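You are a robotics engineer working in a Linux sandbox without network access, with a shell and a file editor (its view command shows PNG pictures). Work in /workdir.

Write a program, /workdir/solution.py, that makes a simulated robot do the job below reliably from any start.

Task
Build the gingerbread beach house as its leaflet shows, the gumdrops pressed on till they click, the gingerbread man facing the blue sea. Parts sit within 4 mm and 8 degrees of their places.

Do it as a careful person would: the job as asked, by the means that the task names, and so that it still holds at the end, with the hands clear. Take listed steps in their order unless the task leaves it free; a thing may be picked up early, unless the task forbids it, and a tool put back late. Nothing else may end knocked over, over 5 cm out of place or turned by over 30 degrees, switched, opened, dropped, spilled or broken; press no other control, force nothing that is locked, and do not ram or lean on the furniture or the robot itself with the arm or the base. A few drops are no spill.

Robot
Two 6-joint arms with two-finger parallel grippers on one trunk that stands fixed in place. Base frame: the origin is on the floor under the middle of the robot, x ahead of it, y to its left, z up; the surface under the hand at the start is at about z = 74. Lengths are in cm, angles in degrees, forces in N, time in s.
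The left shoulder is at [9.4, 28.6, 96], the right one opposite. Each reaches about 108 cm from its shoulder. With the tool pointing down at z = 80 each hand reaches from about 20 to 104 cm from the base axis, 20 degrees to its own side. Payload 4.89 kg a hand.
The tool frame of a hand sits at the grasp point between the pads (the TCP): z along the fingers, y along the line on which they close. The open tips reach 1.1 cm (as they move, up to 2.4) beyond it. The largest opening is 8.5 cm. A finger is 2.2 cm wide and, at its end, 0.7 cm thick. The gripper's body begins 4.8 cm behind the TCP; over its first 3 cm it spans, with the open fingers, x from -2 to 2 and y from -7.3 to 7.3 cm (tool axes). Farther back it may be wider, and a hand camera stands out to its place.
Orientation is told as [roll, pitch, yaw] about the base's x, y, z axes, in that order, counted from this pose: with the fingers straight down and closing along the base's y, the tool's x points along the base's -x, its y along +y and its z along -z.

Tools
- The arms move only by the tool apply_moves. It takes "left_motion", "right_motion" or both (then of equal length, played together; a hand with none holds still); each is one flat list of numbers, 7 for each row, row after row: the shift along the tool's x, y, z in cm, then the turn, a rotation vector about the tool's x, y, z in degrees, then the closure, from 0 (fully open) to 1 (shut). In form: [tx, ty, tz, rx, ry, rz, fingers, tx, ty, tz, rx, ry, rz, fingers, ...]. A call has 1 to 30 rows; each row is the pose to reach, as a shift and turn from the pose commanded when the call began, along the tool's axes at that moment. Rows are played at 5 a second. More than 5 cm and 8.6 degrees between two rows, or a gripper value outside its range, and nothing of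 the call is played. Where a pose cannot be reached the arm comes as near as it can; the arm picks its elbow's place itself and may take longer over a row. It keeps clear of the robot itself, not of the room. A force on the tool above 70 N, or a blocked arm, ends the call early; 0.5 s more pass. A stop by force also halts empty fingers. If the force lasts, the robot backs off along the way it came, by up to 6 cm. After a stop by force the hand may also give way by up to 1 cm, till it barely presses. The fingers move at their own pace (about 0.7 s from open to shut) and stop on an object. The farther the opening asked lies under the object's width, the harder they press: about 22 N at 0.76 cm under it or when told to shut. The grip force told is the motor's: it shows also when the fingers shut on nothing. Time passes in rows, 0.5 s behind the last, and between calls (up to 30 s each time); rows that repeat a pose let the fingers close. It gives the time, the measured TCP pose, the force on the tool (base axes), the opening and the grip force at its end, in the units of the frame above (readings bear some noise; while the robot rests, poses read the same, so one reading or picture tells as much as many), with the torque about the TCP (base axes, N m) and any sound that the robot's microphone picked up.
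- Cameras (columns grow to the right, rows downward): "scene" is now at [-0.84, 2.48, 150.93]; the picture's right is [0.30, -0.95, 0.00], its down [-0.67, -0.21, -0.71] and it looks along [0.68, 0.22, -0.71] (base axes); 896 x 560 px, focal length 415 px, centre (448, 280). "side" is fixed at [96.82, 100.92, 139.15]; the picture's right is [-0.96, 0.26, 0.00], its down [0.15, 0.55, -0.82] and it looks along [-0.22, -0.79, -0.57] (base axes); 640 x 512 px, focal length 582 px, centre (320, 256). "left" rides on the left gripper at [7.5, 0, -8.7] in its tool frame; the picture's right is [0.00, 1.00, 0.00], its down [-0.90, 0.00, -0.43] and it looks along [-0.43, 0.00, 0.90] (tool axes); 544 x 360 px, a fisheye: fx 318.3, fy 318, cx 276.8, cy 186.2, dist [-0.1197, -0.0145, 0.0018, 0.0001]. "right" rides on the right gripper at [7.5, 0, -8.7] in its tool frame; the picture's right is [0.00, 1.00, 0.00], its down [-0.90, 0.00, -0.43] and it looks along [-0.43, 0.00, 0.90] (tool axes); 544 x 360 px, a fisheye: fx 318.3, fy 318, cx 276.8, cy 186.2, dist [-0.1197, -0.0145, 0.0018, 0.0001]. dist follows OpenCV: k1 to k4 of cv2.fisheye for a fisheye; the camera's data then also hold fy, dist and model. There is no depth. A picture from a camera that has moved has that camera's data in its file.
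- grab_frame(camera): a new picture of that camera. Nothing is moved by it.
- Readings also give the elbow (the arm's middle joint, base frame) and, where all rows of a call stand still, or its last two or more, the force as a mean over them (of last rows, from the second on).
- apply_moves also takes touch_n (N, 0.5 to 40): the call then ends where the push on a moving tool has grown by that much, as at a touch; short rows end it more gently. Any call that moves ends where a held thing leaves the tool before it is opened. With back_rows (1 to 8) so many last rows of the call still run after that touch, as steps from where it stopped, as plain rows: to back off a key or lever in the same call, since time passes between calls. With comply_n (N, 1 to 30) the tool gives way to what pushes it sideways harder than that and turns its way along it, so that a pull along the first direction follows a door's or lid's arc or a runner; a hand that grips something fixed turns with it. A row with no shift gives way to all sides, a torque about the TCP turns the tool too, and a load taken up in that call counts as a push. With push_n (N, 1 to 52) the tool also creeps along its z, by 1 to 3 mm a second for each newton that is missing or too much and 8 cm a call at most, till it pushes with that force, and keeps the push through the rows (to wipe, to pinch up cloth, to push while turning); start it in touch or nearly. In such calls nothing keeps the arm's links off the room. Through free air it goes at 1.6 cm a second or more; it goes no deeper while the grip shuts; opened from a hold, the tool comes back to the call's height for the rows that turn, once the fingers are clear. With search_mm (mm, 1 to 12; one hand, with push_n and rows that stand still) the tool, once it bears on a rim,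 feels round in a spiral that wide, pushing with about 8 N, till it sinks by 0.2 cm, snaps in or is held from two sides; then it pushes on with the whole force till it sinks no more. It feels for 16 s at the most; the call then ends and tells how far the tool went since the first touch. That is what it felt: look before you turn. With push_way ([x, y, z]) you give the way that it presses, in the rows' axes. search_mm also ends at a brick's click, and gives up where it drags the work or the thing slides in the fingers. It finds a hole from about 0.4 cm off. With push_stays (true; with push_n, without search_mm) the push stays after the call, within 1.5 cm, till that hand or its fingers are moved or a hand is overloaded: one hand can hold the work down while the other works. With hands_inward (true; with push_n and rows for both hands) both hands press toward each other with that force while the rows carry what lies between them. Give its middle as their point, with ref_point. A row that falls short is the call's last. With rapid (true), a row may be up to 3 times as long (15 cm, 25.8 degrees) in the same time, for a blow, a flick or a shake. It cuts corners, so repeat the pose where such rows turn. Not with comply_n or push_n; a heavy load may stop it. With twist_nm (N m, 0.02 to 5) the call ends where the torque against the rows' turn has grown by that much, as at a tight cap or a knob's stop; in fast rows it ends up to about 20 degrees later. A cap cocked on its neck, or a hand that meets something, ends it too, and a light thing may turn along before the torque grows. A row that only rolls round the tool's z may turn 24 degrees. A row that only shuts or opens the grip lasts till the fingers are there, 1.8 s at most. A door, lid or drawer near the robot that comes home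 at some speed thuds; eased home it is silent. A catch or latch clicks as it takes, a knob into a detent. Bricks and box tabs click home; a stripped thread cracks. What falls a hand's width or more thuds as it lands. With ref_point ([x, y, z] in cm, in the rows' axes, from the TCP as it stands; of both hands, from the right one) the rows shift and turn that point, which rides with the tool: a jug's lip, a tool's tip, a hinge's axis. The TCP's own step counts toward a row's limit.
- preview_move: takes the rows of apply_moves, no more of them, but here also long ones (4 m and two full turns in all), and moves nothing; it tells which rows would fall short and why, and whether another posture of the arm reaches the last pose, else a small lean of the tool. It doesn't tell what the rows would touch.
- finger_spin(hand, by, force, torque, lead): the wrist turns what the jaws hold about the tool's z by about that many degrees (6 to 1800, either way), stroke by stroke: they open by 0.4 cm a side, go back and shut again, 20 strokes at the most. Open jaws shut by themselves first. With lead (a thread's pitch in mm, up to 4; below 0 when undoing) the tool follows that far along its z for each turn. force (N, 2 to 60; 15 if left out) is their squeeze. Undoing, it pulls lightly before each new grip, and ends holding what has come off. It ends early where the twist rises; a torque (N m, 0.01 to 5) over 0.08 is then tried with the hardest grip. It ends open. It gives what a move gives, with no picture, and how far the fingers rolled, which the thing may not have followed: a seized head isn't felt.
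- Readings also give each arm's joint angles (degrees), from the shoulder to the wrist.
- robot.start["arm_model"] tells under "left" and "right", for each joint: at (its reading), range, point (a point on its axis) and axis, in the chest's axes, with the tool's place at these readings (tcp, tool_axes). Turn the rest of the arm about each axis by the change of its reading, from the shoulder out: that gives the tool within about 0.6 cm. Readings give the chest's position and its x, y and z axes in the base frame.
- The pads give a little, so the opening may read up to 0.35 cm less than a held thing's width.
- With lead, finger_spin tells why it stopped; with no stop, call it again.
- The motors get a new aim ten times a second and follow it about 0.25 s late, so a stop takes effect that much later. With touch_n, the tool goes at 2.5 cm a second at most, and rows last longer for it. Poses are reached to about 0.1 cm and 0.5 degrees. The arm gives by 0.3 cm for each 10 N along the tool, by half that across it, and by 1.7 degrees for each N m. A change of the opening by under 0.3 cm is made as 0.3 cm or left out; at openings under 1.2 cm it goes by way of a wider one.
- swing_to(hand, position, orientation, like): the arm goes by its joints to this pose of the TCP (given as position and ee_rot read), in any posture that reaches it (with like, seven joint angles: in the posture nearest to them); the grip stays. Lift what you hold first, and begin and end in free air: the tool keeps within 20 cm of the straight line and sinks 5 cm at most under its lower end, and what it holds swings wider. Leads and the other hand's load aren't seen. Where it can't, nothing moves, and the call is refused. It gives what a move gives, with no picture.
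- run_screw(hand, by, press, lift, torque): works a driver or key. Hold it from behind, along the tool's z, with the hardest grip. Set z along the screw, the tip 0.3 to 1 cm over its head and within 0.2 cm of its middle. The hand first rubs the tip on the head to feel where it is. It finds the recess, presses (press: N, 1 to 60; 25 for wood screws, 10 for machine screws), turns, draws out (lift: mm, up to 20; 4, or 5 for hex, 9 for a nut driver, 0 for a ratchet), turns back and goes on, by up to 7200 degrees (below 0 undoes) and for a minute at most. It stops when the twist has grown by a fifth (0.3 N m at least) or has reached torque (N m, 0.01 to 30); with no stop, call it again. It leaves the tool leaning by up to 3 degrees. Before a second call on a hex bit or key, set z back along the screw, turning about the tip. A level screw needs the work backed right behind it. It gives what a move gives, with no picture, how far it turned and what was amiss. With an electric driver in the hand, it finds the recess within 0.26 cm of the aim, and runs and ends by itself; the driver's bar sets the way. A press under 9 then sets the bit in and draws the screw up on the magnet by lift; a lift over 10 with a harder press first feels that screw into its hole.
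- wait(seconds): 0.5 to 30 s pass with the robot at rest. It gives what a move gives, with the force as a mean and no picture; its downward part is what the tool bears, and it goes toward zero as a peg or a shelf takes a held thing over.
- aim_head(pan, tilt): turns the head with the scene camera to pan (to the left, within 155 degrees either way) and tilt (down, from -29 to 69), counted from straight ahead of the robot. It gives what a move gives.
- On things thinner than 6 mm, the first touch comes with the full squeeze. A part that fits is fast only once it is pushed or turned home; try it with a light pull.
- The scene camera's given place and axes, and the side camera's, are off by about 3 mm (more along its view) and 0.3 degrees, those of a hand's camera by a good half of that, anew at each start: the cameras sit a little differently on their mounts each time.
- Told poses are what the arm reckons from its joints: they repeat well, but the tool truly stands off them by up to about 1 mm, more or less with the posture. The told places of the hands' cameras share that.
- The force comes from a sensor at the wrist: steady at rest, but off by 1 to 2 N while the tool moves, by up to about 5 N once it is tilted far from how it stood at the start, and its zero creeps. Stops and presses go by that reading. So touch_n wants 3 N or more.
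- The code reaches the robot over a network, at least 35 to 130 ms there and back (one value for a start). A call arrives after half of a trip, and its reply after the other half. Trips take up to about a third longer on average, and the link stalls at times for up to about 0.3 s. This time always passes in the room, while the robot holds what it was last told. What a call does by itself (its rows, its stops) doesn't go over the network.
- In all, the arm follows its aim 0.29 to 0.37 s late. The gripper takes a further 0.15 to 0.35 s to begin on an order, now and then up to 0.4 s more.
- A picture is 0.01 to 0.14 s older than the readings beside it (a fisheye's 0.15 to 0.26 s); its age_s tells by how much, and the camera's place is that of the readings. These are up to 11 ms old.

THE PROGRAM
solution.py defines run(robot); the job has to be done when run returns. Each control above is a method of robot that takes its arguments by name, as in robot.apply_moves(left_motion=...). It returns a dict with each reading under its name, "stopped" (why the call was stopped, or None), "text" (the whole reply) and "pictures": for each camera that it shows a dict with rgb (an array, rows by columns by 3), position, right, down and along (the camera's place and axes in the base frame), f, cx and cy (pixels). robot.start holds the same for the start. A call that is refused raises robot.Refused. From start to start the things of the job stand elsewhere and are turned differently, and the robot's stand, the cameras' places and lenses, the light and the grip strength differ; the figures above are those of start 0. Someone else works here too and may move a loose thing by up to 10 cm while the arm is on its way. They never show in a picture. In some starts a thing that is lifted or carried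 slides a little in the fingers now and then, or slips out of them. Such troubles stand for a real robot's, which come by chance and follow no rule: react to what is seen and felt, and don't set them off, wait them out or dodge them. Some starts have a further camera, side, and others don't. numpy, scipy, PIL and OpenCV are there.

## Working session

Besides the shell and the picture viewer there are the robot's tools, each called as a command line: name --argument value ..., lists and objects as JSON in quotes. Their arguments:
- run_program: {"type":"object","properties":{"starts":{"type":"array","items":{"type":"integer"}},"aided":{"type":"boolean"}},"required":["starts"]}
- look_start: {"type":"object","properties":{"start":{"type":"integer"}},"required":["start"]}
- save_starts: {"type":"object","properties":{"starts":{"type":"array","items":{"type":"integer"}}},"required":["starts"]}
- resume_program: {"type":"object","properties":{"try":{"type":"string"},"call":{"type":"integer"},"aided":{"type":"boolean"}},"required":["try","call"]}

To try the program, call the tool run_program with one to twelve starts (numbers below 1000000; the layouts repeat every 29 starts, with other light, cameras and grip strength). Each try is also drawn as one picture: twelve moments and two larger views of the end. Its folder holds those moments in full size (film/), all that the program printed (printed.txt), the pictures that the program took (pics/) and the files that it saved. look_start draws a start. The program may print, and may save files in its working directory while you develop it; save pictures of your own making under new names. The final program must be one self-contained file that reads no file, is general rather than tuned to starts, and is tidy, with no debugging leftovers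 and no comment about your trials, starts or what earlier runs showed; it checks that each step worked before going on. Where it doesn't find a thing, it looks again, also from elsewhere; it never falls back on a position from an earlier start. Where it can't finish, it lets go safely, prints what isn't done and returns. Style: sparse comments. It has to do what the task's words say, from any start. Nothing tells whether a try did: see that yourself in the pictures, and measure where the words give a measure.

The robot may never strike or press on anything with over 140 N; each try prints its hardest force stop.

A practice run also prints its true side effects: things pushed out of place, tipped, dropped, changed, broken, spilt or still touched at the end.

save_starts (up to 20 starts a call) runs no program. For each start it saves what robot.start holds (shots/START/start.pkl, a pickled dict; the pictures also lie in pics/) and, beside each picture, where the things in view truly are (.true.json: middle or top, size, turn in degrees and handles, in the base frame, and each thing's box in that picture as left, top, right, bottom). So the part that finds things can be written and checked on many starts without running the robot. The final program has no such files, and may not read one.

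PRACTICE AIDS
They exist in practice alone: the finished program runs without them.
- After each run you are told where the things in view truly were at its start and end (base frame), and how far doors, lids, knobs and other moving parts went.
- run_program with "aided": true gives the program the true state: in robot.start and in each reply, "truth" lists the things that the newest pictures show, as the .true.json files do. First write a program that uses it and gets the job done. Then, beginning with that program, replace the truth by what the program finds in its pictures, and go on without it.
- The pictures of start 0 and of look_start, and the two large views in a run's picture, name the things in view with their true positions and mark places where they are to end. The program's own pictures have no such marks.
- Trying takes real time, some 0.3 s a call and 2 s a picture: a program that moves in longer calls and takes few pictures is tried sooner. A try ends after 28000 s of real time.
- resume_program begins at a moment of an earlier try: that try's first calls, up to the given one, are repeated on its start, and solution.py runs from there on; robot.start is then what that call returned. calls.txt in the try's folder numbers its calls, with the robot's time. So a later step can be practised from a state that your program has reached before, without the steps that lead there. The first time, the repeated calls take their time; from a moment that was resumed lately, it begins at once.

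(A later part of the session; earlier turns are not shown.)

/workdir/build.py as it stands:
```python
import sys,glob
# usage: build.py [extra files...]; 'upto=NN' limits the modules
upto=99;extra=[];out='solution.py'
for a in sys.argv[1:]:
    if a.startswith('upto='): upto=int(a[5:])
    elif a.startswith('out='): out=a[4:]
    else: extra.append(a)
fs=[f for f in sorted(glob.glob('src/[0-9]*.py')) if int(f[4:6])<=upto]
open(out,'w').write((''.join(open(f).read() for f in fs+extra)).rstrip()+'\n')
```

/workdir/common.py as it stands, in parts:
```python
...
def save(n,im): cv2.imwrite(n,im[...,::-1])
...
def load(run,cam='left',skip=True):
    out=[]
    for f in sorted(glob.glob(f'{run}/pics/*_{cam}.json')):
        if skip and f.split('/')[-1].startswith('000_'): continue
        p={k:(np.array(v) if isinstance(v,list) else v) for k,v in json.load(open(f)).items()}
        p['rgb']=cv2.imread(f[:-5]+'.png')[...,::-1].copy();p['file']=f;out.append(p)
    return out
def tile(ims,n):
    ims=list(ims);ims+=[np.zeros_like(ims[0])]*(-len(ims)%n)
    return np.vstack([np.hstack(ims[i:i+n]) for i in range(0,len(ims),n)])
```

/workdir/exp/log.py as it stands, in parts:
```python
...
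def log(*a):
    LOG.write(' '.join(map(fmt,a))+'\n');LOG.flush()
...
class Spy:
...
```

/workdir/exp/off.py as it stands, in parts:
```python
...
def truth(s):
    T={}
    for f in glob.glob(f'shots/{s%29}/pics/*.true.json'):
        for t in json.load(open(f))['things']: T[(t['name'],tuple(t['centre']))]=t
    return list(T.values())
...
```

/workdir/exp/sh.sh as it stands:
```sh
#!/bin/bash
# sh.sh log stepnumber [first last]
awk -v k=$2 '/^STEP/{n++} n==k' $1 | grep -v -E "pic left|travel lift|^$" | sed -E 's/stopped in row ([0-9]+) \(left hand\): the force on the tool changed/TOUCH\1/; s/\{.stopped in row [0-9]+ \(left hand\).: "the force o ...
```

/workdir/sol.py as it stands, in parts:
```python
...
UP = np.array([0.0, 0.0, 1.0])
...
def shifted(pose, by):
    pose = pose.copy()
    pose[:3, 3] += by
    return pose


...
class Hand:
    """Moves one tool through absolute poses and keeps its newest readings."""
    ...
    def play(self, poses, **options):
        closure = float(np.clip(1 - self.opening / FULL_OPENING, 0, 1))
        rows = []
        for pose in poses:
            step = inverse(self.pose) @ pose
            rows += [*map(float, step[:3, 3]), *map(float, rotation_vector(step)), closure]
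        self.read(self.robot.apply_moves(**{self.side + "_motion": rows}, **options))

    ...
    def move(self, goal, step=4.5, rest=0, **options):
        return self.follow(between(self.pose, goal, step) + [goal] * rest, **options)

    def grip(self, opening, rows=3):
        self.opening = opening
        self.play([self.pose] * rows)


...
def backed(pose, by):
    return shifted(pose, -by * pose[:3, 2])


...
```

```bash
cd /workdir && python3 -c "
import sys;sys.path.insert(0,'exp')
from off import *
for t in truth(119): print({k:v for k,v in t.items() if k not in('box',)})
" | cut -c1-330; sed -n 612,626p runs/009_start119/log.txt | grep pic; tail -30 runs/009_start127/log.txt
```

```text
{'name': 'candy stilt', 'centre': [59.9, 22.8, 77.9], 'size': [1.4, 1.4, 6.0], 'yaw': -135.0, 'tilt': 0, 'foot_top_z': [74.9, 80.9]}
{'name': 'candy stilt', 'centre': [56.5, 19.4, 77.9], 'size': [1.4, 1.4, 6.0], 'yaw': -135.0, 'tilt': 0, 'foot_top_z': [74.9, 80.9]}
{'name': 'candy stilt', 'centre': [53.1, 16.1, 77.9], 'size': [1.4, 1.4, 6.0], 'yaw': -135.0, 'tilt': 0, 'foot_top_z': [74.9, 80.9]}
{'name': 'candy stilt', 'centre': [49.7, 12.7, 77.9], 'size': [1.4, 1.4, 6.0], 'yaw': -135.0, 'tilt': 0, 'foot_top_z': [74.9, 80.9]}
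{'name': 'gingerbread deck', 'centre': [106.3, 36.5, 76.0], 'size': [14.0, 11.6, 2.2], 'yaw': -135.0, 'tilt': 0, 'foot_top_z': [74.9, 77.1]}
{'name': 'gingerbread gable', 'centre': [100.5, 44.5, 79.8], 'size': [11.6, 0.6, 9.5], 'yaw': -135.0, 'tilt': 0, 'foot_top_z': [75.1, 84.6]}
{'name': 'gingerbread wall', 'centre': [94.0, 51.0, 77.6], 'size': [8.4, 0.6, 5.5], 'yaw': -135.0, 'tilt': 0, 'foot_top_z': [74.9, 80.4]}
{'name': 'gingerbread roof', 'centre': [81.9, 40.3, 75.8], 'size': [5.9, 8.8, 1.9], 'yaw': -135.0, 'tilt': 0, 'foot_top_z': [74.9, 76.8]}
{'name': 'gingerbread gable', 'centre': [97.2, 47.7, 79.8], 'size': [11.6, 0.6, 9.5], 'yaw': -135.0, 'tilt': 0, 'foot_top_z': [75.1, 84.6]}
{'name': 'gingerbread wall', 'centre': [90.7, 54.2, 77.6], 'size': [8.4, 0.6, 5.5], 'yaw': -135.0, 'tilt': 0, 'foot_top_z': [74.9, 80.4]}
{'name': 'gingerbread roof', 'centre': [75.4, 33.8, 75.8], 'size': [5.9, 8.8, 1.9], 'yaw': -135.0, 'tilt': 0, 'foot_top_z': [74.9, 76.8]}
{'name': 'ridge candy', 'centre': [87.1, 45.5, 76.2], 'size': [0.9, 8.8, 0.9], 'yaw': -135.0, 'tilt': 0, 'foot_top_z': [75.7, 76.6]}
{'name': 'palm trunk', 'centre': [61.3, 3.0, 81.6], 'size': [1.2, 1.2, 13.4], 'yaw': -135.0, 'tilt': 0, 'foot_top_z': [74.9, 88.3]}
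{'name': 'palm top', 'centre': [68.0, 9.8, 75.6], 'size': [6.6, 5.7, 1.5], 'yaw': -135.0, 'tilt': 0, 'foot_top_z': [74.9, 76.4]}
{'name': 'cookie surfboard', 'centre': [62.6, 15.9, 78.6], 'size': [2.6, 0.6, 7.5], 'yaw': -135.0, 'tilt': 0, 'foot_top_z': [74.9, 82.4]}
{'name': 'gingerbread man', 'centre': [56.4, 9.8, 78.3], 'size': [4.4, 0.6, 6.5], 'yaw': -135.0, 'tilt': 0, 'foot_top_z': [75.1, 81.6]}
  #368 pic left 134
  #370 pic left 135
  #374 pic left 136
  #376 pic left 137
  #378 pic left 138
board again 0.6 [0.0, -0.01, -0.0]
  #463 t831/1880 6  [3.87, 2.54, 84.11] F [0.5, -0.4, 0.5] w 0.52 34.4   held [-0.39, -0.02, 3.39] y-180 t0
  #464 t832/1882 2  [3.86, 2.53, 84.11] F [0.1, -0.5, 0.8] w 0.52 33.9   held [-0.39, -0.0, 3.39] y-180 t0
  #465 t835/1890 12 {'touch_n': 4} [3.9, 2.51, 82.51] F [-0.1, -0.7, 1.6] w 0.52 34.7 stopped in row 11 (left hand): the force on the tool changed {'stopped in row 11 (left hand)': "the force on the tool changed by as much as was asked; the commanded pose now lies on the row's line, as far along as the tool got"} held [-0.33, 0.04, 3.4] y-180 t0
  #466 t836/1895 2  [3.9, 2.51, 82.51] F [-0.01, -0.36, 1.08] w 0.52 34.7   held [-0.33, 0.04, 3.4] y-180 t0
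short [-0.02, -0.02, 0.31] [-0.01, -0.36, 1.08]
  #467 pic left 167
  #468 t838/1901 3  [3.9, 2.51, 82.51] F [0.04, -0.37, 1.0] w 1.81 0.0   held [-0.34, 0.04, 3.5] y-180 t0
  #469 t840/1903 7  [3.1, 2.49, 88.3] F [0.02, -0.37, 0.35] w 1.81 0.1   
  #470 pic left 168
placed 0.85 [-0.1, -0.01, -0.05] [-0.16, 0.29, -0.63]
travel lift 0.0
  #471 t844/1909 17  [14.06, -14.16, 105.06] F [-0.02, -0.31, 0.65] w 1.81 0.0   
  #472 pic scene 169
candy stilt [5.69, -4.51, 78.3] -123.0 0 [75.3, 81.3]
candy stilt [-5.76, -4.51, 78.3] -124.0 0 [75.3, 81.3]
candy stilt [5.69, 4.54, 78.3] -120.0 0 [75.3, 81.3]
candy stilt [-5.76, 4.54, 78.3] -120.0 0 [75.3, 81.3]
gingerbread deck [0.03, 0.01, 80.8] -135.0 0 [79.7, 81.9]
gingerbread gable [0.03, -2.96, 84.2] -135.0 0 [79.5, 89.0]
gingerbread wall [3.08, -0.2, 83.1] 135.0 0 [80.4, 85.9]
gingerbread roof [-3.08, -0.13, 88.0] -135.0 35 [85.5, 90.5]
gingerbread gable [-0.04, 2.77, 84.2] -135.0 0 [79.5, 89.0]
gingerbread wall [-3.15, -0.06, 83.1] 135.0 0 [80.4, 85.9]
gingerbread roof [3.08, -0.06, 88.0] -135.0 35 [85.5, 90.5]
ridge candy [0.03, 0.01, 89.5] -135.0 3 [89.0, 90.0]
palm trunk [12.62, 2.56, 82.0] -121.0 0 [75.3, 88.7]
palm top [12.62, 2.56, 88.2] 21.0 0 [87.5, 89.0]
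cookie surfboard [9.58, -6.85, 79.0] -135.0 0 [75.3, 82.8]
gingerbread man [13.4, -4.44, 78.6] -135.0 0 [75.4, 81.9]
```

```bash
cd /workdir && ls runs/009_start119/pics | sed -n '270,282p'; python3 -c "
from common import *
import glob
def im(run,n):
    f=sorted(glob.glob(f'{run}/pics/*_left.png'))
    f=[x for x in f if not x.split('/')[-1].startswith('000_')]
    return cv2.imread(f[n])[...,::-1]
ims=[im('runs/009_start119',n) for n in (132,133,134,135)]+[im('runs/009_start127',n) for n in (134,135)]
save('v/a.png',tile(ims,3))
"
```

```text
398_left.png
403_left.json
403_left.png
407_left.json
407_left.png
409_left.json
409_left.png
411_left.json
411_left.png
415_left.json
415_left.png
417_left.json
417_left.png
```

View /workdir/v/a.png

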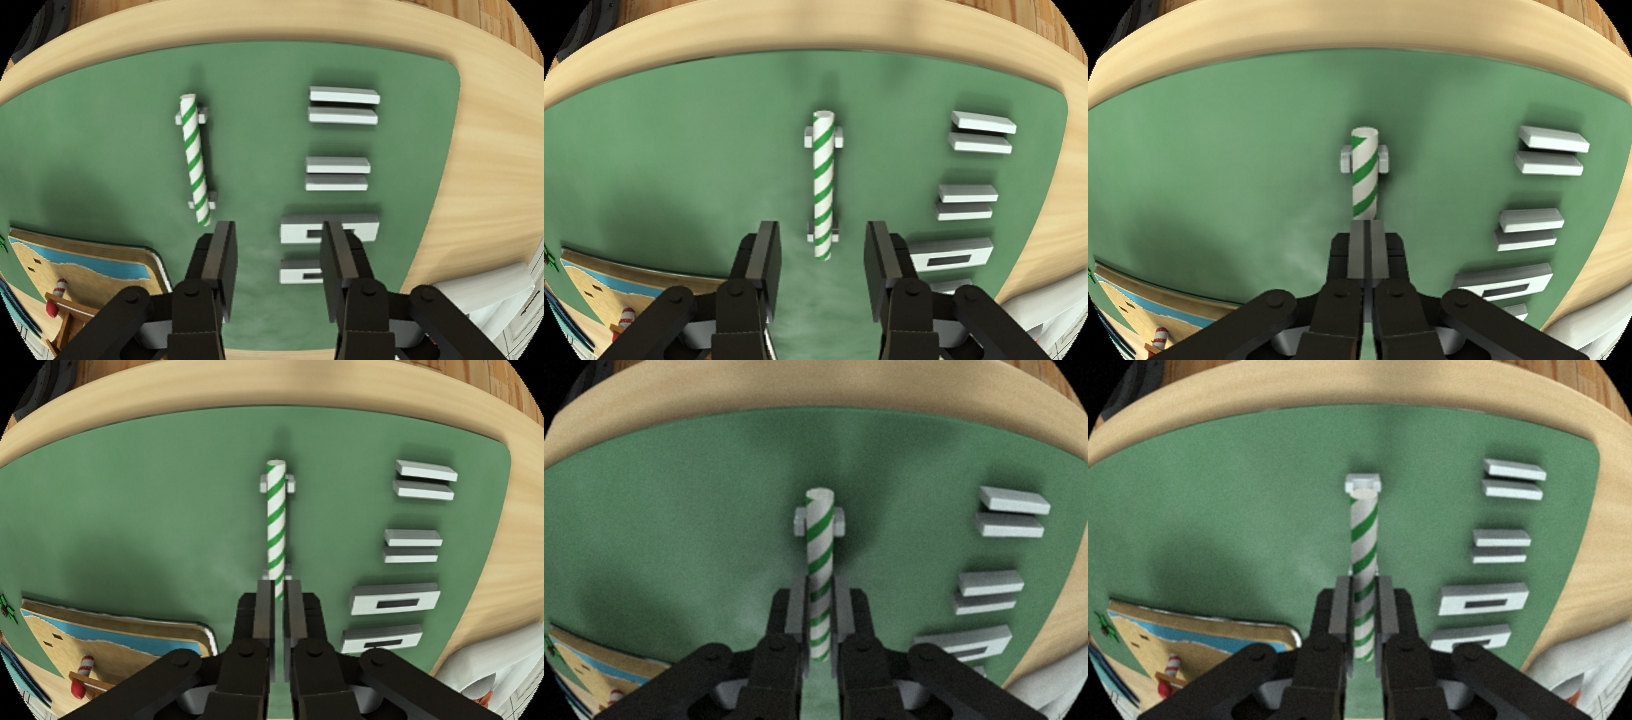

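```bash
cd /workdir && python3 -c "
from common import *
def im(run,n):
    return cv2.imread(f'{run}/pics/{n:03d}_left.png')[...,::-1]
import os
r='runs/009_start123'
print(sorted(os.listdir(r+'/pics'))[110:150:2])
ims=[im(r,n) for n in (142,144,150,152,158,161)]
save('v/a.png',tile(ims,3))
"
```

```text
['149_left.json', '151_left.json', '154_left.json', '161_left.json', '164_left.json', '166_left.json', '169_left.json', '173_left.json', '175_left.json', '177_left.json', '185_left.json', '188_left.json', '190_left.json', '192_left.json', '197_left.json', '199_left.json', '201_left.json', '208_left.json', '211_left.json', '213_left.json'][ WARN:0@0.166] global loadsave.cpp:275 findDecoder imread_('runs/009_start123/pics/142_left.png'): can't open/read file: check file path/integrity
Traceback (most recent call last):
  File "<string>", line 8, in <module>
    ims=[im(r,n) for n in (142,144,150,152,158,161)]
         ~~^^^^^
  File "<string>", line 4, in im
    return cv2.imread(f'{run}/pics/{n:03d}_left.png')[...,::-1]
           ~~~~~~~~~~~~~~~~~~~~~~~~~~~~~~~~~~~~~~~~~~^^^^^^^^^^
TypeError: 'NoneType' object is not subscriptable
```

View /workdir/v/a.png

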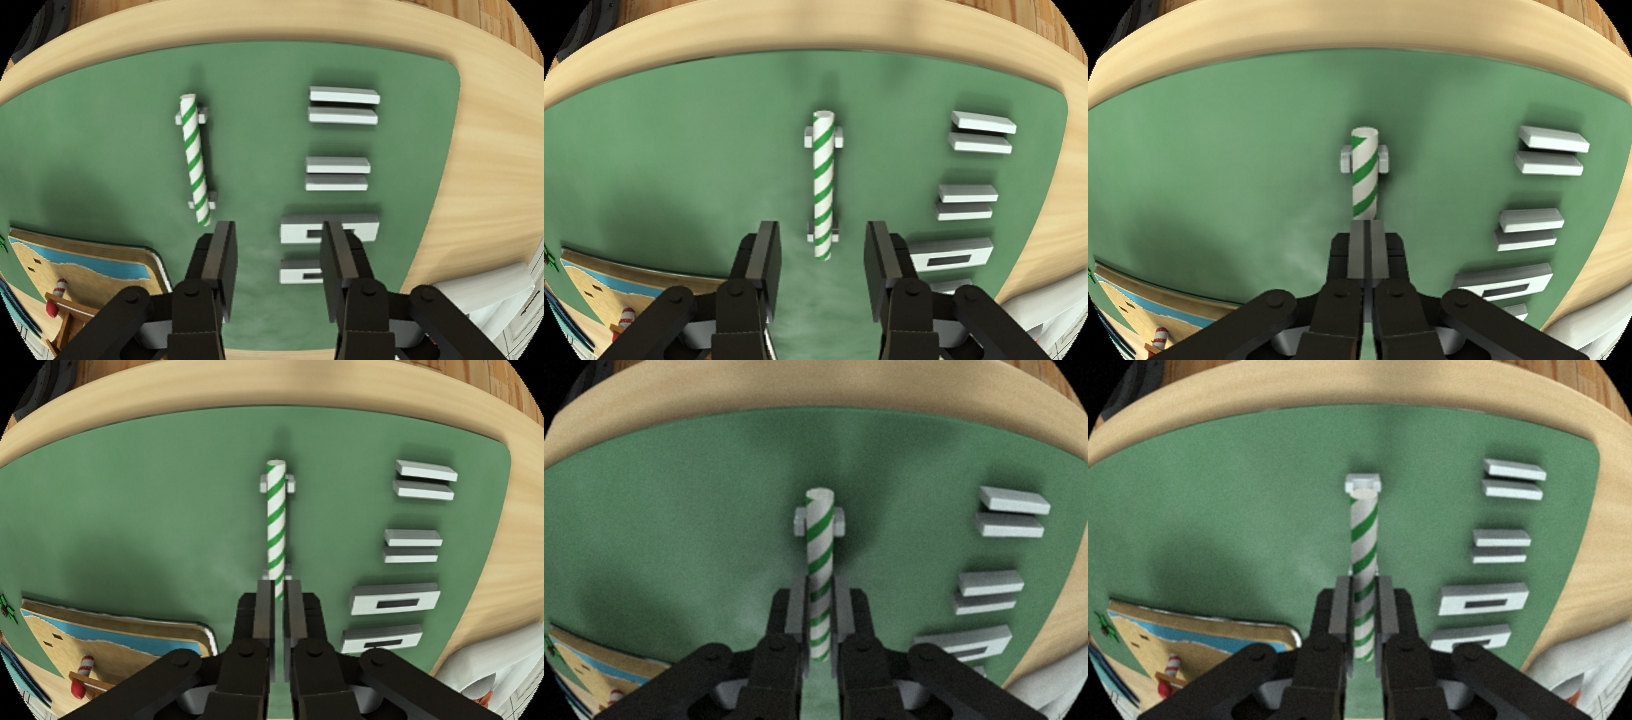

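```bash
cd /workdir && cat >> common.py <<'E'
def picfile(run,n):
    f=[x for x in sorted(glob.glob(f'{run}/pics/*.png'),key=lambda x:int(x.split('/')[-1].split('_')[0])) if not x.split('/')[-1].startswith('000_')]
    return f[n-1]
def pic(run,n):
    f=picfile(run,n);p={k:(np.array(v) if isinstance(v,list) else v) for k,v in json.load(open(f[:-4]+'.json')).items()}
    p['rgb']=cv2.imread(f)[...,::-1].copy();p['file']=f;return p
E
sed -n 226,265p runs/009_start123/log.txt | grep pic; python3 -c "
from common import *
r='runs/009_start123'
ims=[pic(r,n)['rgb'] for n in (58,59,60,61,62,63)]
save('v/a.png',tile(ims,3))
"
```

```text
  #142 pic left 57
  #144 pic left 58
  #148 pic left 59
  #150 pic left 60
  #152 pic left 61
  #158 pic left 62
  #161 pic left 63
```

View /workdir/v/a.png

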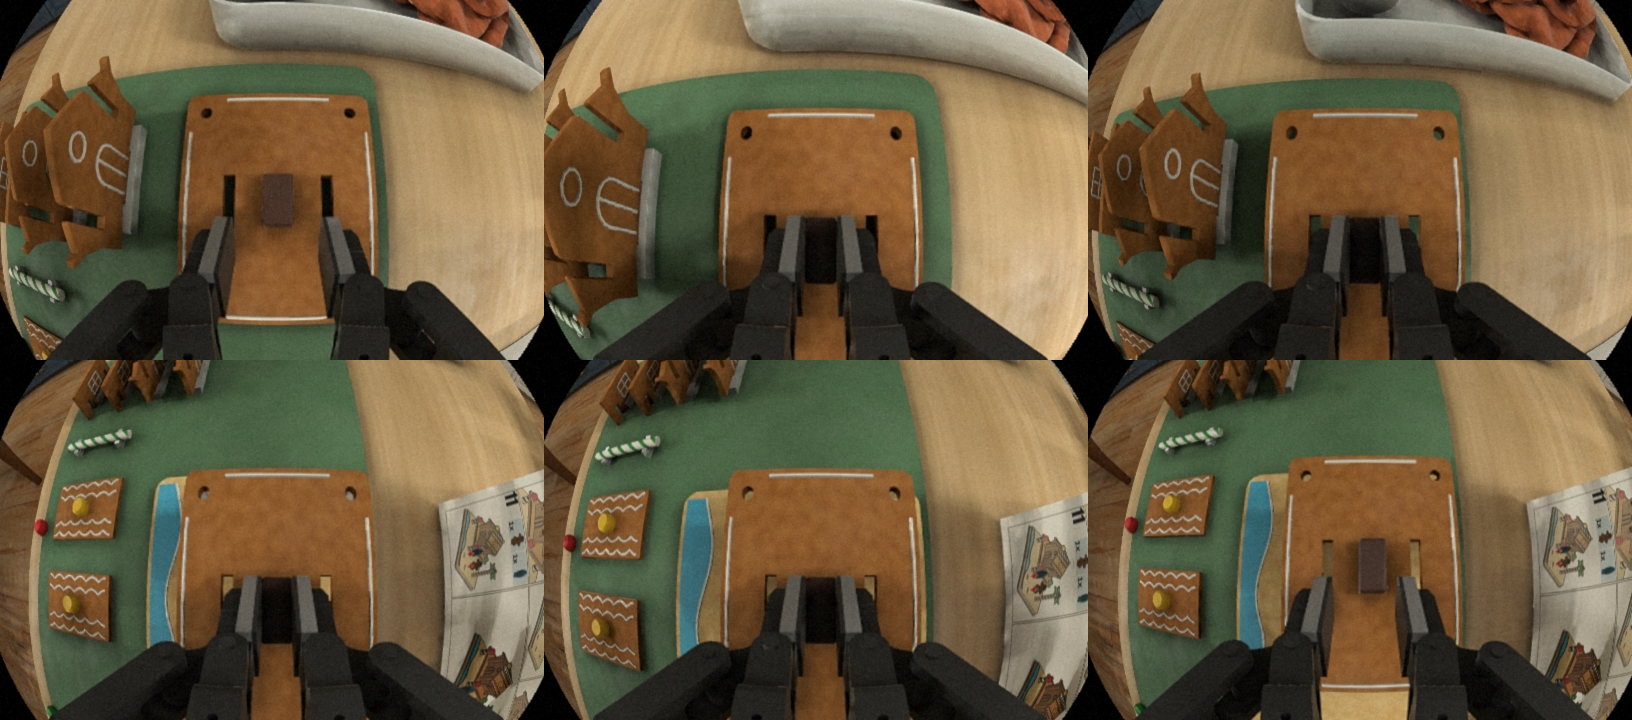

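```bash
cd /workdir && sed -n 187,225p runs/009_start127/log.txt | grep -E "pic|STEP"|head -3; grep -n "STEP deck" -A40 runs/009_start127/log.txt | grep pic; python3 -c "
from common import *
def crop(r,n,c,h=22,s=9):
    im=pic(r,n)['rgb'];return cv2.resize(im[c[1]-h:c[1]+h,c[0]-h:c[0]+h],None,fx=s,fy=s,interpolation=cv2.INTER_CUBIC)
r='runs/009_start123'
ims=[crop(r,n,c) for n in (60,61,62) for c in ((204,133),(351,133))]+[crop(r,63,(218,116)),crop(r,63,(346,116))]
save('v/a.png',tile(ims,4))
r='runs/009_start127'
save('v/b.png',tile([pic(r,n)['rgb'] for n in range(50,56)],3))
"
```

```text
  #126 pic left 52
  #128 pic left 53
  #130 pic left 54
221-  #141 pic left 57
224-  #143 pic left 58
230-  #147 pic left 59
232-  #149 pic left 60
236-  #152 pic left 61
253-  #158 pic left 62
256-  #161 pic left 63
```

View /workdir/v/a.png

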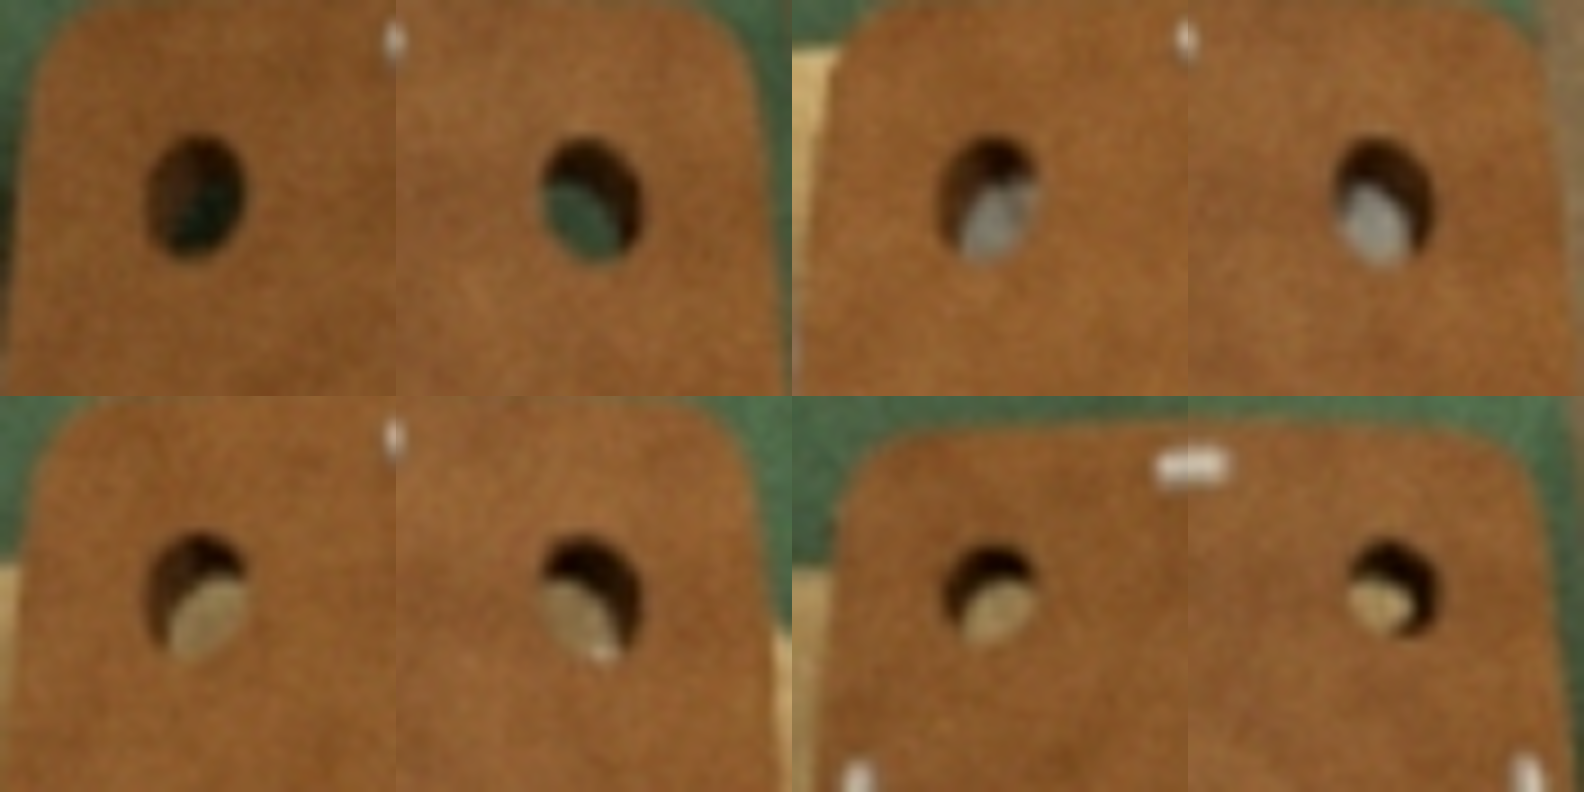

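View /workdir/v/b.png

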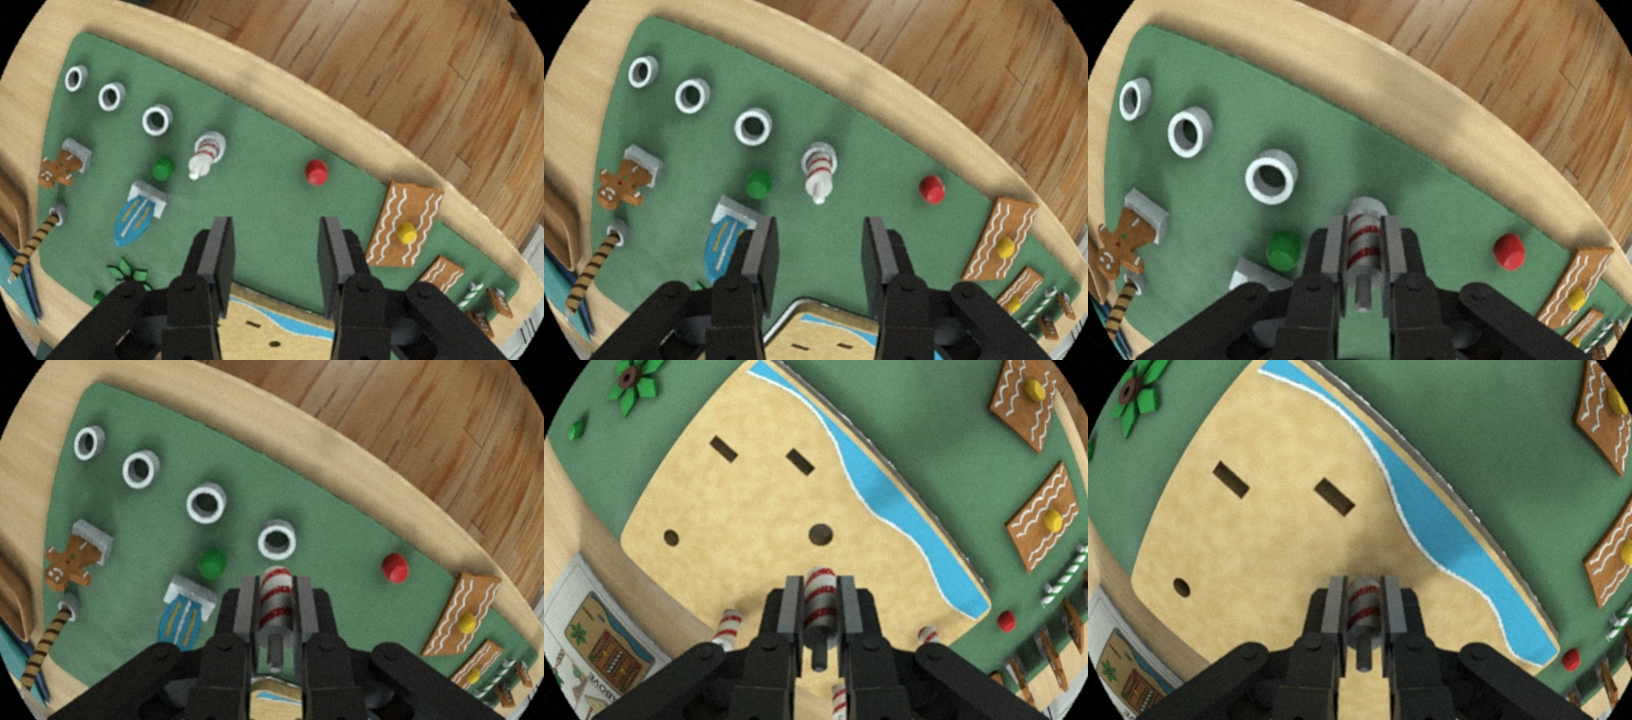

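```bash
cd /workdir && cat > exp/scan.py <<'E'
import re,sys,numpy as np
for run in sys.argv[1:]:
    print(run);step='';prev=None
    for l in open(run+'/log.txt'):
        if l.startswith('STEP'): step=l[5:16];prev=None
        m=re.search(r'#(\d+) .* F \[([^\]]*)\]',l)
        if m:
            F=np.array(eval(m.group(2)))
            if np.linalg.norm(F)>16: print('  force',step,m.group(1),F)
            if 'left the tool' in l or 'limit' in l: print('  stop',step,m.group(1))
            h=re.search(r'held \[([^\]]*)\] y(\S+) t(\S+)',l)
            if h:
                c=np.array(eval(h.group(1)))
                w=float(re.search(r' w (\S+) (\S+)',l).group(2))
                if prev is not None and w>2 and np.linalg.norm(c-prev)>0.22: print('  slide',step,m.group(1),prev,c,h.group(2),h.group(3),'touch' if 'touch_n' in l else 'push' if 'push_n' in l else '')
                prev=c
        if l.startswith('relook'):
            s=float(l.split()[1]);d=np.array(eval(l[l.index('['):l.index(']')+1]))
            if s<.25 or np.linalg.norm(d)>.25: print('  relook',step,s,d)
E
python3 exp/scan.py runs/009_start*; cat runs/009_start123/printed.txt | tail -5
```

```text
runs/009_start119
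  relook stilt 0.03  0.21 [-0.34  0.18 -0.01]
  slide stilt 0.03  114 [-0.32  0.05  1.59] [-0.23  0.06  1.16] -121 0 push
  slide roof 1.42 [ 342 [ 0.64 -0.01  2.51] [0.67 0.06 2.27] -141 34 push
  stop ridge 1.15  373
runs/009_start123
  relook stilt 0.03  0.21 [-0.35  0.1  -0.03]
  stop palm top 0. 421
runs/009_start125
  relook stilt 0.05  0.19 [-0.41  0.11 -0.  ]
  relook stilt 0.07  0.23 [-0.35  0.17 -0.01]
  stop ridge 1.15  375
runs/009_start127
  relook stilt 0.07  0.25 [-0.49  0.05 -0.01]
  slide wall 0.69 [ 322 [-0.05 -0.03  3.07] [ 0.01 -0.03  3.66] 180 0 touch
the hand was stopped on its way
```

```bash
cd /workdir && for k in 10 14; do exp/sh.sh runs/009_start123/log.txt $k 9 22 200| grep -v -E "^(left|right|chest|head|the left)"; done;  exp/sh.sh runs/009_start127/log.txt 6 10 22 200 | grep -v -E "^(left|right|chest|head|the left)"; sed -n 165,182p runs/009_start127/calls.txt | cut -c1-150
```

```text
 #254 t464/1157 7 [-27.15, -3.87, 89.33] F [-0.9, -1.1, -1.2] w 0.52 34.5 held [0.88, 0.04, 4.45] y-180 t0
 #256 t467/1162 12 [-4.46, 12.11, 93.2] F [-0.29, -1.63, -0.96] w 0.52 34.2 held [0.82, 0.02, 4.43] y-180 t0
board again 0.17 [-0.02, -0.05, -0.0]
 #258 t469/1166 6 [-5.25, 12.05, 89.89] F [0.3, -1.5, 0.1] w 0.52 34.2 held [0.83, 0.04, 4.42] y-180 t0
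 #259 t470/1167 2 [-5.23, 12.05, 89.88] F [0.1, -1.3, 0.1] w 0.52 34.1 held [0.88, -0.04, 4.4] y-180 t0
 #260 t471/1171 9 {'touch_n': 4} [-5.23, 12.06, 89.63] F [-0.2, -1.3, 0.6] w 0.52 34.3 TOUCH4 held [0.81, 0.04, 4.47] y-180 t0
 #261 t472/1175 2 [-5.23, 12.06, 89.63] F [-0.17, -1.05, 0.26] w 0.52 34.4 held [0.79, 0.04, 4.37] y-180 t0
short [-0.01, -0.02, 1.02] [-0.17, -1.05, 0.26]
 #262 t489/1253 3 {'push_n': 15, 'search_mm': 3} [-5.31, 12.23, 89.6] F [-0.78, -1.7, 7.23] w 0.52 34.4 {'the left tool went since the first touch': [0.18, -0.07, 0.0]} held [0.82, -0.03, 4.43] y-179 
searched [0.17, -0.08, 0.99] [-0.78, -1.7, 7.23] clock: 489.4
 #338 t652/1770 7 [-10.35, -10.62, 82.99] F [-0.4, -1.4, -0.4] w 1.0 0.0 held [-2.01, -0.91, 8.98] y-151 t0
 #340 t655/1773 11 [-10.48, 8.24, 94.62] F [0.06, -0.46, -1.59] w 1.0 0.1 held [1.32, 20.34, 13.71] y-154 t0
board again 0.15 [-0.03, -0.03, 0.0]
 #342 t657/1776 6 [-9.69, 8.92, 91.18] F [0.7, 0.1, -1.3] w 1.0 0.0 held [1.28, 20.25, 10.13] y-154 t0
 #343 t658/1778 2 [-9.72, 9.04, 91.18] F [0.9, -0.2, -1.9] w 1.0 0.2 held [1.36, 20.35, 10.1] y-154 t0
 #344 t660/1780 8 {'touch_n': 4} [-9.74, 8.93, 89.59] F [0.1, -0.8, -0.9] w 1.0 0.2 held [1.43, 19.86, 8.44] y-154 t0
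 #345 t661/1781 2 [-9.75, 8.93, 89.62] F [0.31, -0.62, -0.87] w 1.0 0.1 held [1.44, 19.87, 8.48] y-154 t0
short [-0.0, 0.05, -0.38] [0.31, -0.62, -0.87]
 #347 t663/1784 3 [-9.75, 8.93, 89.62] F [0.27, -0.58, -0.91] w 2.8 0.0 held [1.44, 19.87, 8.48] y-154 t0
 #348 t665/1786 6 [-10.6, 7.98, 93.62] F [0.01, -0.56, -1.48] w 2.8 0.1 
placed 0.17 [-0.0, 0.15, 0.04] [-0.16, -0.07, 0.11]
 #171 t316/599 7 [21.43, 11.43, 82.7] F [-0.1, -0.8, -0.6] w 1.59 10.4 
 #173 t319/605 13 [-10.47, 12.95, 87.72] F [-0.31, -0.2, 0.24] w 1.59 9.4 
board again 0.0 [0.0, 0.0, 0.0]
 #175 t321/609 6 [-11.1, 13.65, 84.24] F [-0.3, -0.3, 0.5] w 1.59 9.6 
 #176 t322/611 2 [-11.1, 13.65, 84.25] F [-0.2, -0.4, 0.4] w 1.59 9.3 
 #177 t325/618 9 {'touch_n': 4} [-11.06, 13.63, 83.37] F [-0.3, -0.3, 1.4] w 1.59 9.9 TOUCH8 
 #178 t326/623 2 [-11.07, 13.63, 83.37] F [-0.32, -0.31, 1.11] w 1.59 10.3 
short [-0.01, -0.0, 0.33] [-0.32, -0.31, 1.11]
 #179 t344/712 3 {'push_n': 15, 'search_mm': 3} [-11.27, 13.59, 83.13] F [-0.75, -0.25, 7.97] w 1.59 9.6 {'the left tool went since the first touch': [0.07, 0.22, -0.2]} 
searched [0.11, 0.17, 0.09] [-0.75, -0.25, 7.97] clock: 343.6
165 308.2 s apply_moves
166 308.4 s grab_frame
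167 309.6 s apply_moves
168 311.5 s apply_moves
169 313.5 s apply_moves
170 313.6 s grab_frame
171 315.8 s apply_moves
172 315.9 s grab_frame
173 319.2 s apply_moves
174 319.4 s grab_frame
175 321.4 s apply_moves
176 322.5 s apply_moves
177 324.8 s apply_moves
178 326.0 s apply_moves
179 343.6 s apply_moves
180 343.6 s grab_frame
181 346.3 s apply_moves
182 348.2 s apply_moves
```

View /workdir/runs/009_start123/film.png

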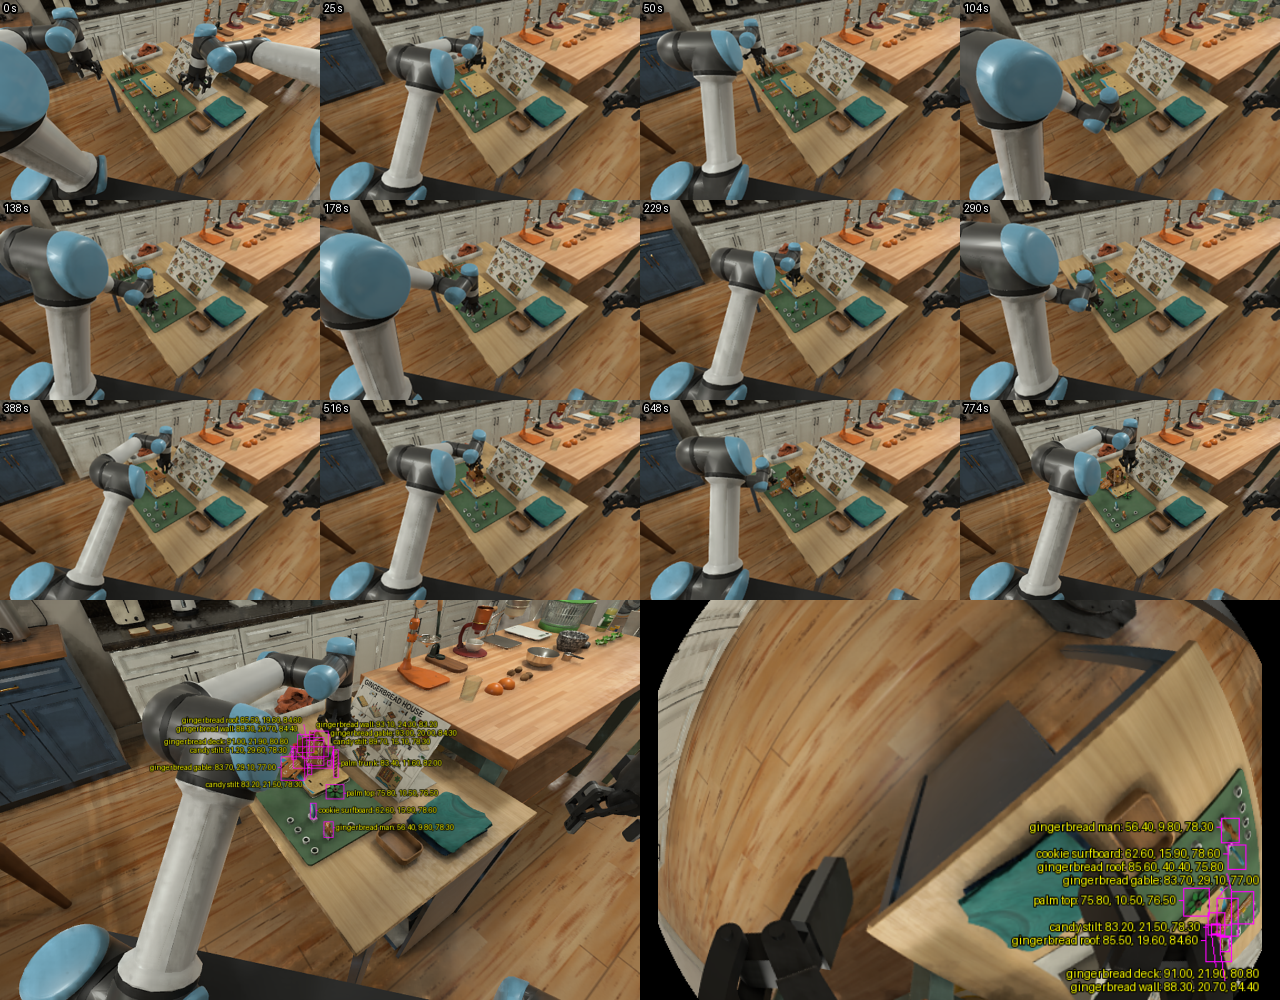

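```bash
cd /workdir && exp/sh.sh runs/009_start123/log.txt 14 1 9 200; awk '/^STEP/{n++} n==14' runs/009_start123/log.txt | grep pic | head -4;  exp/sh.sh runs/009_start123/log.txt 18 4 14 200; python3 -c "
from common import *
r='runs/009_start123'
save('v/b.png',tile([pic(r,n)['rgb'] for n in range(120,126)],3))
"
```

```text
STEP roof 1.41 [-12.2, -9.55, 74.92] [14.94, -26.0, 0.0] [18.1, 5.03, -16.68]
 #330 t643/1756 14 [-12.48, -15.15, 85.08] F [-0.34, -1.67, -0.06] w 3.48 0.1 
 #332 t645/1760 6 [-9.98, -10.75, 82.07] F [-0.64, -0.95, 0.4] w 3.48 0.2 
relook 0.44 [0.07, -0.05, -0.04] [-0.04, 0.02, 0.01]
 #334 t646/1762 2 [-10.92, -10.21, 80.08] F [-0.3, -2.0, 0.6] w 2.8 0.1 
 #335 t648/1765 6 {'touch_n': 5} [-11.68, -9.76, 78.27] F [-0.1, -1.4, 0.6] w 2.8 0.1 
at grasp [-0.02, 0.01, -0.01]
 #336 t650/1767 3 [-11.68, -9.76, 78.27] F [0.02, -1.79, 0.64] w 1.0 0.1 
 #338 t652/1770 7 [-10.35, -10.62, 82.99] F [-0.4, -1.4, -0.4] w 1.0 0.0 held [-2.01, -0.91, 8.98] y-151 t0
  #331 pic left 120
  #333 pic left 121
  #337 pic left 122
  #339 pic left 123
relook 0.68 [0.01, -0.03, 0.03] [0.05, 0.03, -0.24]
 #415 t766/2071 2 [19.12, 2.29, 79.59] F [-0.2, -0.6, -1.4] w 2.92 0.0 
 #416 t767/2073 5 {'touch_n': 5} [19.22, 2.22, 77.99] F [-1.0, -0.8, -0.1] w 2.92 0.0 
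at grasp [0.05, -0.02, -0.03]
 #417 t770/2081 3 [19.22, 2.22, 77.99] F [-0.84, -0.76, -0.17] w 1.64 16.1 
 #419 t772/2086 7 [19.24, 2.2, 83.03] F [-0.9, -1.1, -1.7] w 1.64 15.8 held [-0.06, -0.01, 2.33] y-105 t0
 #421 t774/2092 9 [8.34, 10.87, 94.28] F [-0.6, -1.4, -1.1] w 1.24 0.1 stopped in row 6 (left hand): the held thing left the tool; {'stopped in row 6 (left hand)': 'the held thing left the tool; the c
TROUBLE the hand was stopped on its way
```

View /workdir/v/b.png

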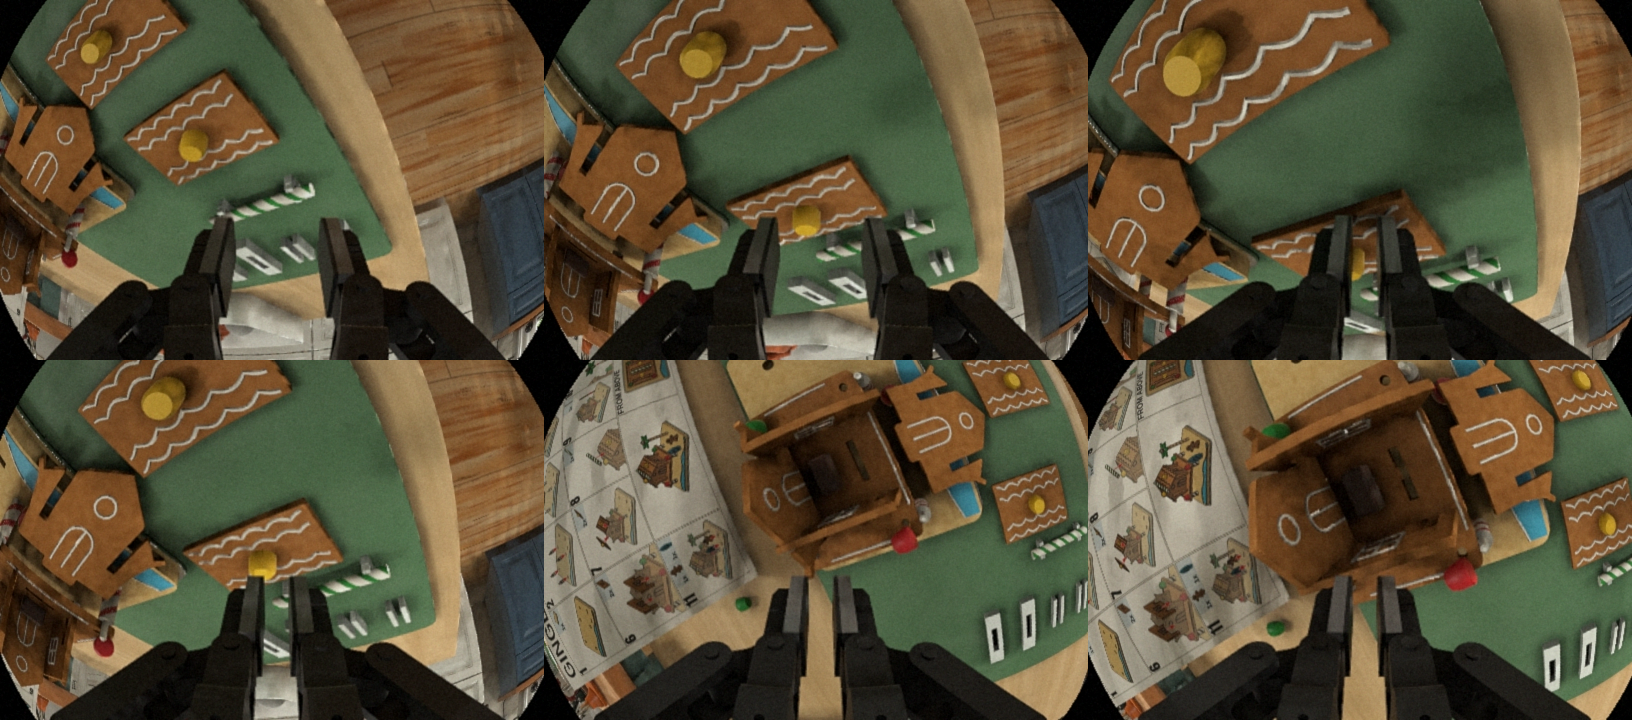

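```bash
cd /workdir && cat > exp/g1.py <<'E'
def run(robot):
    robot=Spy(robot);h=Hand(robot,'left');h.opening=1.35
    z0=h.pose[2,3];start=h.pose.copy();base=set(l.split(':')[0] for l in h.reply['text'].split('\n'))
    for d in (.2,.35,.5,.65,.8,.95,1.1):
        h.play([shifted(start,-d*UP)]*3)
        print(d,round(h.pose[2,3]-z0,2),h.force,h.width,[l for l in h.reply['text'].split('\n') if l.split(':')[0] not in base])
    h.play([start]*3);print(h.force)
    h.play([shifted(start,.3*UP)]*3);print(h.force,h.pose[2,3]-z0)
    h.play([start]*3);h.grip(3)
    h.move(backed(h.pose,5),rest=2);robot.grab_frame(camera='left')
    print([t for t in robot.truth if 'gum' in t['name']])
E
python3 build.py upto=40 exp/log.py exp/g1.py; head -3 runs/009_start127/calls.txt
```

```text
1 2.8 s apply_moves
2 4.5 s apply_moves
3 4.7 s grab_frame
```

resume_program --try "009_start127" --call 178 --aided true

```text
start 127: the program ran to its end; ended at 344 s after 13 calls; force stops 0; side effects: none; picture: runs/010_start127/film.png
truly, at the start (base frame, cm): candy stilt middle [59.9, 22.8, 77.9], turned -135.0 degrees; candy stilt middle [56.5, 19.4, 77.9], turned -135.0 degrees; candy stilt middle [53.1, 16.1, 77.9], turned -135.0 degrees; candy stilt middle [49.7, 12.7, 77.9], turned -135.0 degrees; gingerbread deck middle [108.7, 39.1, 76.0], turned -52.0 degrees; gingerbread gable middle [100.5, 44.5, 79.8], turned -135.0 degrees; gingerbread wall middle [94.0, 51.0, 77.6], turned -135.0 degrees; gingerbread roof middle [81.9, 40.3, 75.8], turned -135.0 degrees; gingerbread gable middle [97.2, 47.7, 79.8], turned -135.0 degrees; gingerbread wall middle [90.7, 54.2, 77.6], turned -135.0 degrees; gingerbread roof middle [71.6, 37.0, 75.8], turned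 -114.0 degrees; ridge candy middle [87.1, 45.5, 76.2], turned -135.0 degrees; palm trunk middle [61.3, 3.0, 81.6], turned -135.0 degrees; palm top middle [71.3, 8.3, 75.6], turned -14.0 degrees; cookie surfboard middle [62.6, 15.9, 78.6], turned -135.0 degrees; gingerbread man middle [56.4, 9.8, 78.3], turned -135.0 degrees
truly, at the end (base frame, cm): candy stilt middle [83.3, 21.5, 78.3], turned -123.0 degrees; candy stilt middle [91.3, 29.6, 78.3], turned -133.0 degrees; candy stilt middle [89.6, 15.1, 78.3], turned -134.0 degrees; candy stilt middle [97.7, 23.2, 78.3], turned -123.0 degrees; gingerbread deck middle [90.4, 22.4, 80.8], turned -135.0 degrees; gingerbread gable middle [100.5, 44.5, 79.8], turned -135.0 degrees; gingerbread wall middle [94.0, 51.0, 77.6], turned -135.0 degrees; gingerbread roof middle [81.9, 40.3, 75.8], turned -135.0 degrees; gingerbread gable middle [97.2, 47.7, 79.8], turned -135.0 degrees; gingerbread wall middle [90.7, 54.2, 77.6], turned -135.0 degrees; gingerbread roof middle [71.6, 37.0, 75.8], turned -114.0 degrees; ridge candy middle [87.1, 45.5, 76.2], turned -135.0 degrees; palm trunk middle [61.3, 3.0, 81.6], turned -135.0 degrees; palm top middle [71.3, 8.3, 75.6], turned -14.0 degrees; cookie surfboard middle [62.6, 15.9, 78.6], turned -135.0 degrees; gingerbread man middle [56.4, 9.8, 78.3], turned -135.0 degrees
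0.2 -0.02 [-0.38 -0.31  3.61] 1.59 []
0.35 -0.09 [-0.42 -0.36  7.56] 1.59 []
0.5 -0.32 [ 0.03 -0.29 10.45] 1.59 []
0.65 -0.46 [-1.28  0.72 14.35] 1.59 []
0.8 -0.47 [ 1.14  0.06 18.21] 1.59 []
0.95 -0.49 [ 1.2  -0.33 25.64] 1.59 []
1.1 -0.51 [-0.3  -0.14 34.58] 1.59 []
[ 0.91 -0.39 28.15]
[ 1.63 -1.02 16.2 ] -0.480000000000004
[]
```

```bash
cd /workdir && cat > exp/g1.py <<'E'
def run(robot):
    robot=Spy(robot);h=Hand(robot,'left');h.opening=1.35
    z0=h.pose[2,3];start=h.pose.copy();base=set(k for k in h.reply if 'stopped in' not in k)
    def show(n): print(n,round(h.pose[2,3]-z0,2),h.force,h.width,h.stopped,{k:v for k,v in h.reply.items() if k not in base},h.reply['text'].split('\n')[-1][:90],len(h.reply['text'].split('\n')))
    h.grip(3);h.move(shifted(start,2.5*UP),rest=2);robot.grab_frame(camera='left');h.grip(0)
    h.move(shifted(start,.8*UP),step=.2,touch_n=4);show('touch')
    for f in (6,9,12,16,20,25,30,40):
        h.play([h.pose]*5,push_n=f,push_way=[float(x) for x in -h.pose[2,:3]]);show(f)
    h.move(shifted(start,4*UP),rest=2);h.grip(3);robot.grab_frame(camera='left')
    h.move(shifted(start,.0*UP),rest=2);h.grip(1.2);show('grip')
    for d in (.1,.1,.1,.1,.1):
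        h.play([shifted(h.pose,d*UP)]*3);show('pull')
    h.grip(3);h.move(shifted(start,4*UP),rest=2);robot.grab_frame(camera='left')
E
python3 build.py upto=40 exp/log.py exp/g1.py
```

```text
(no output)
```

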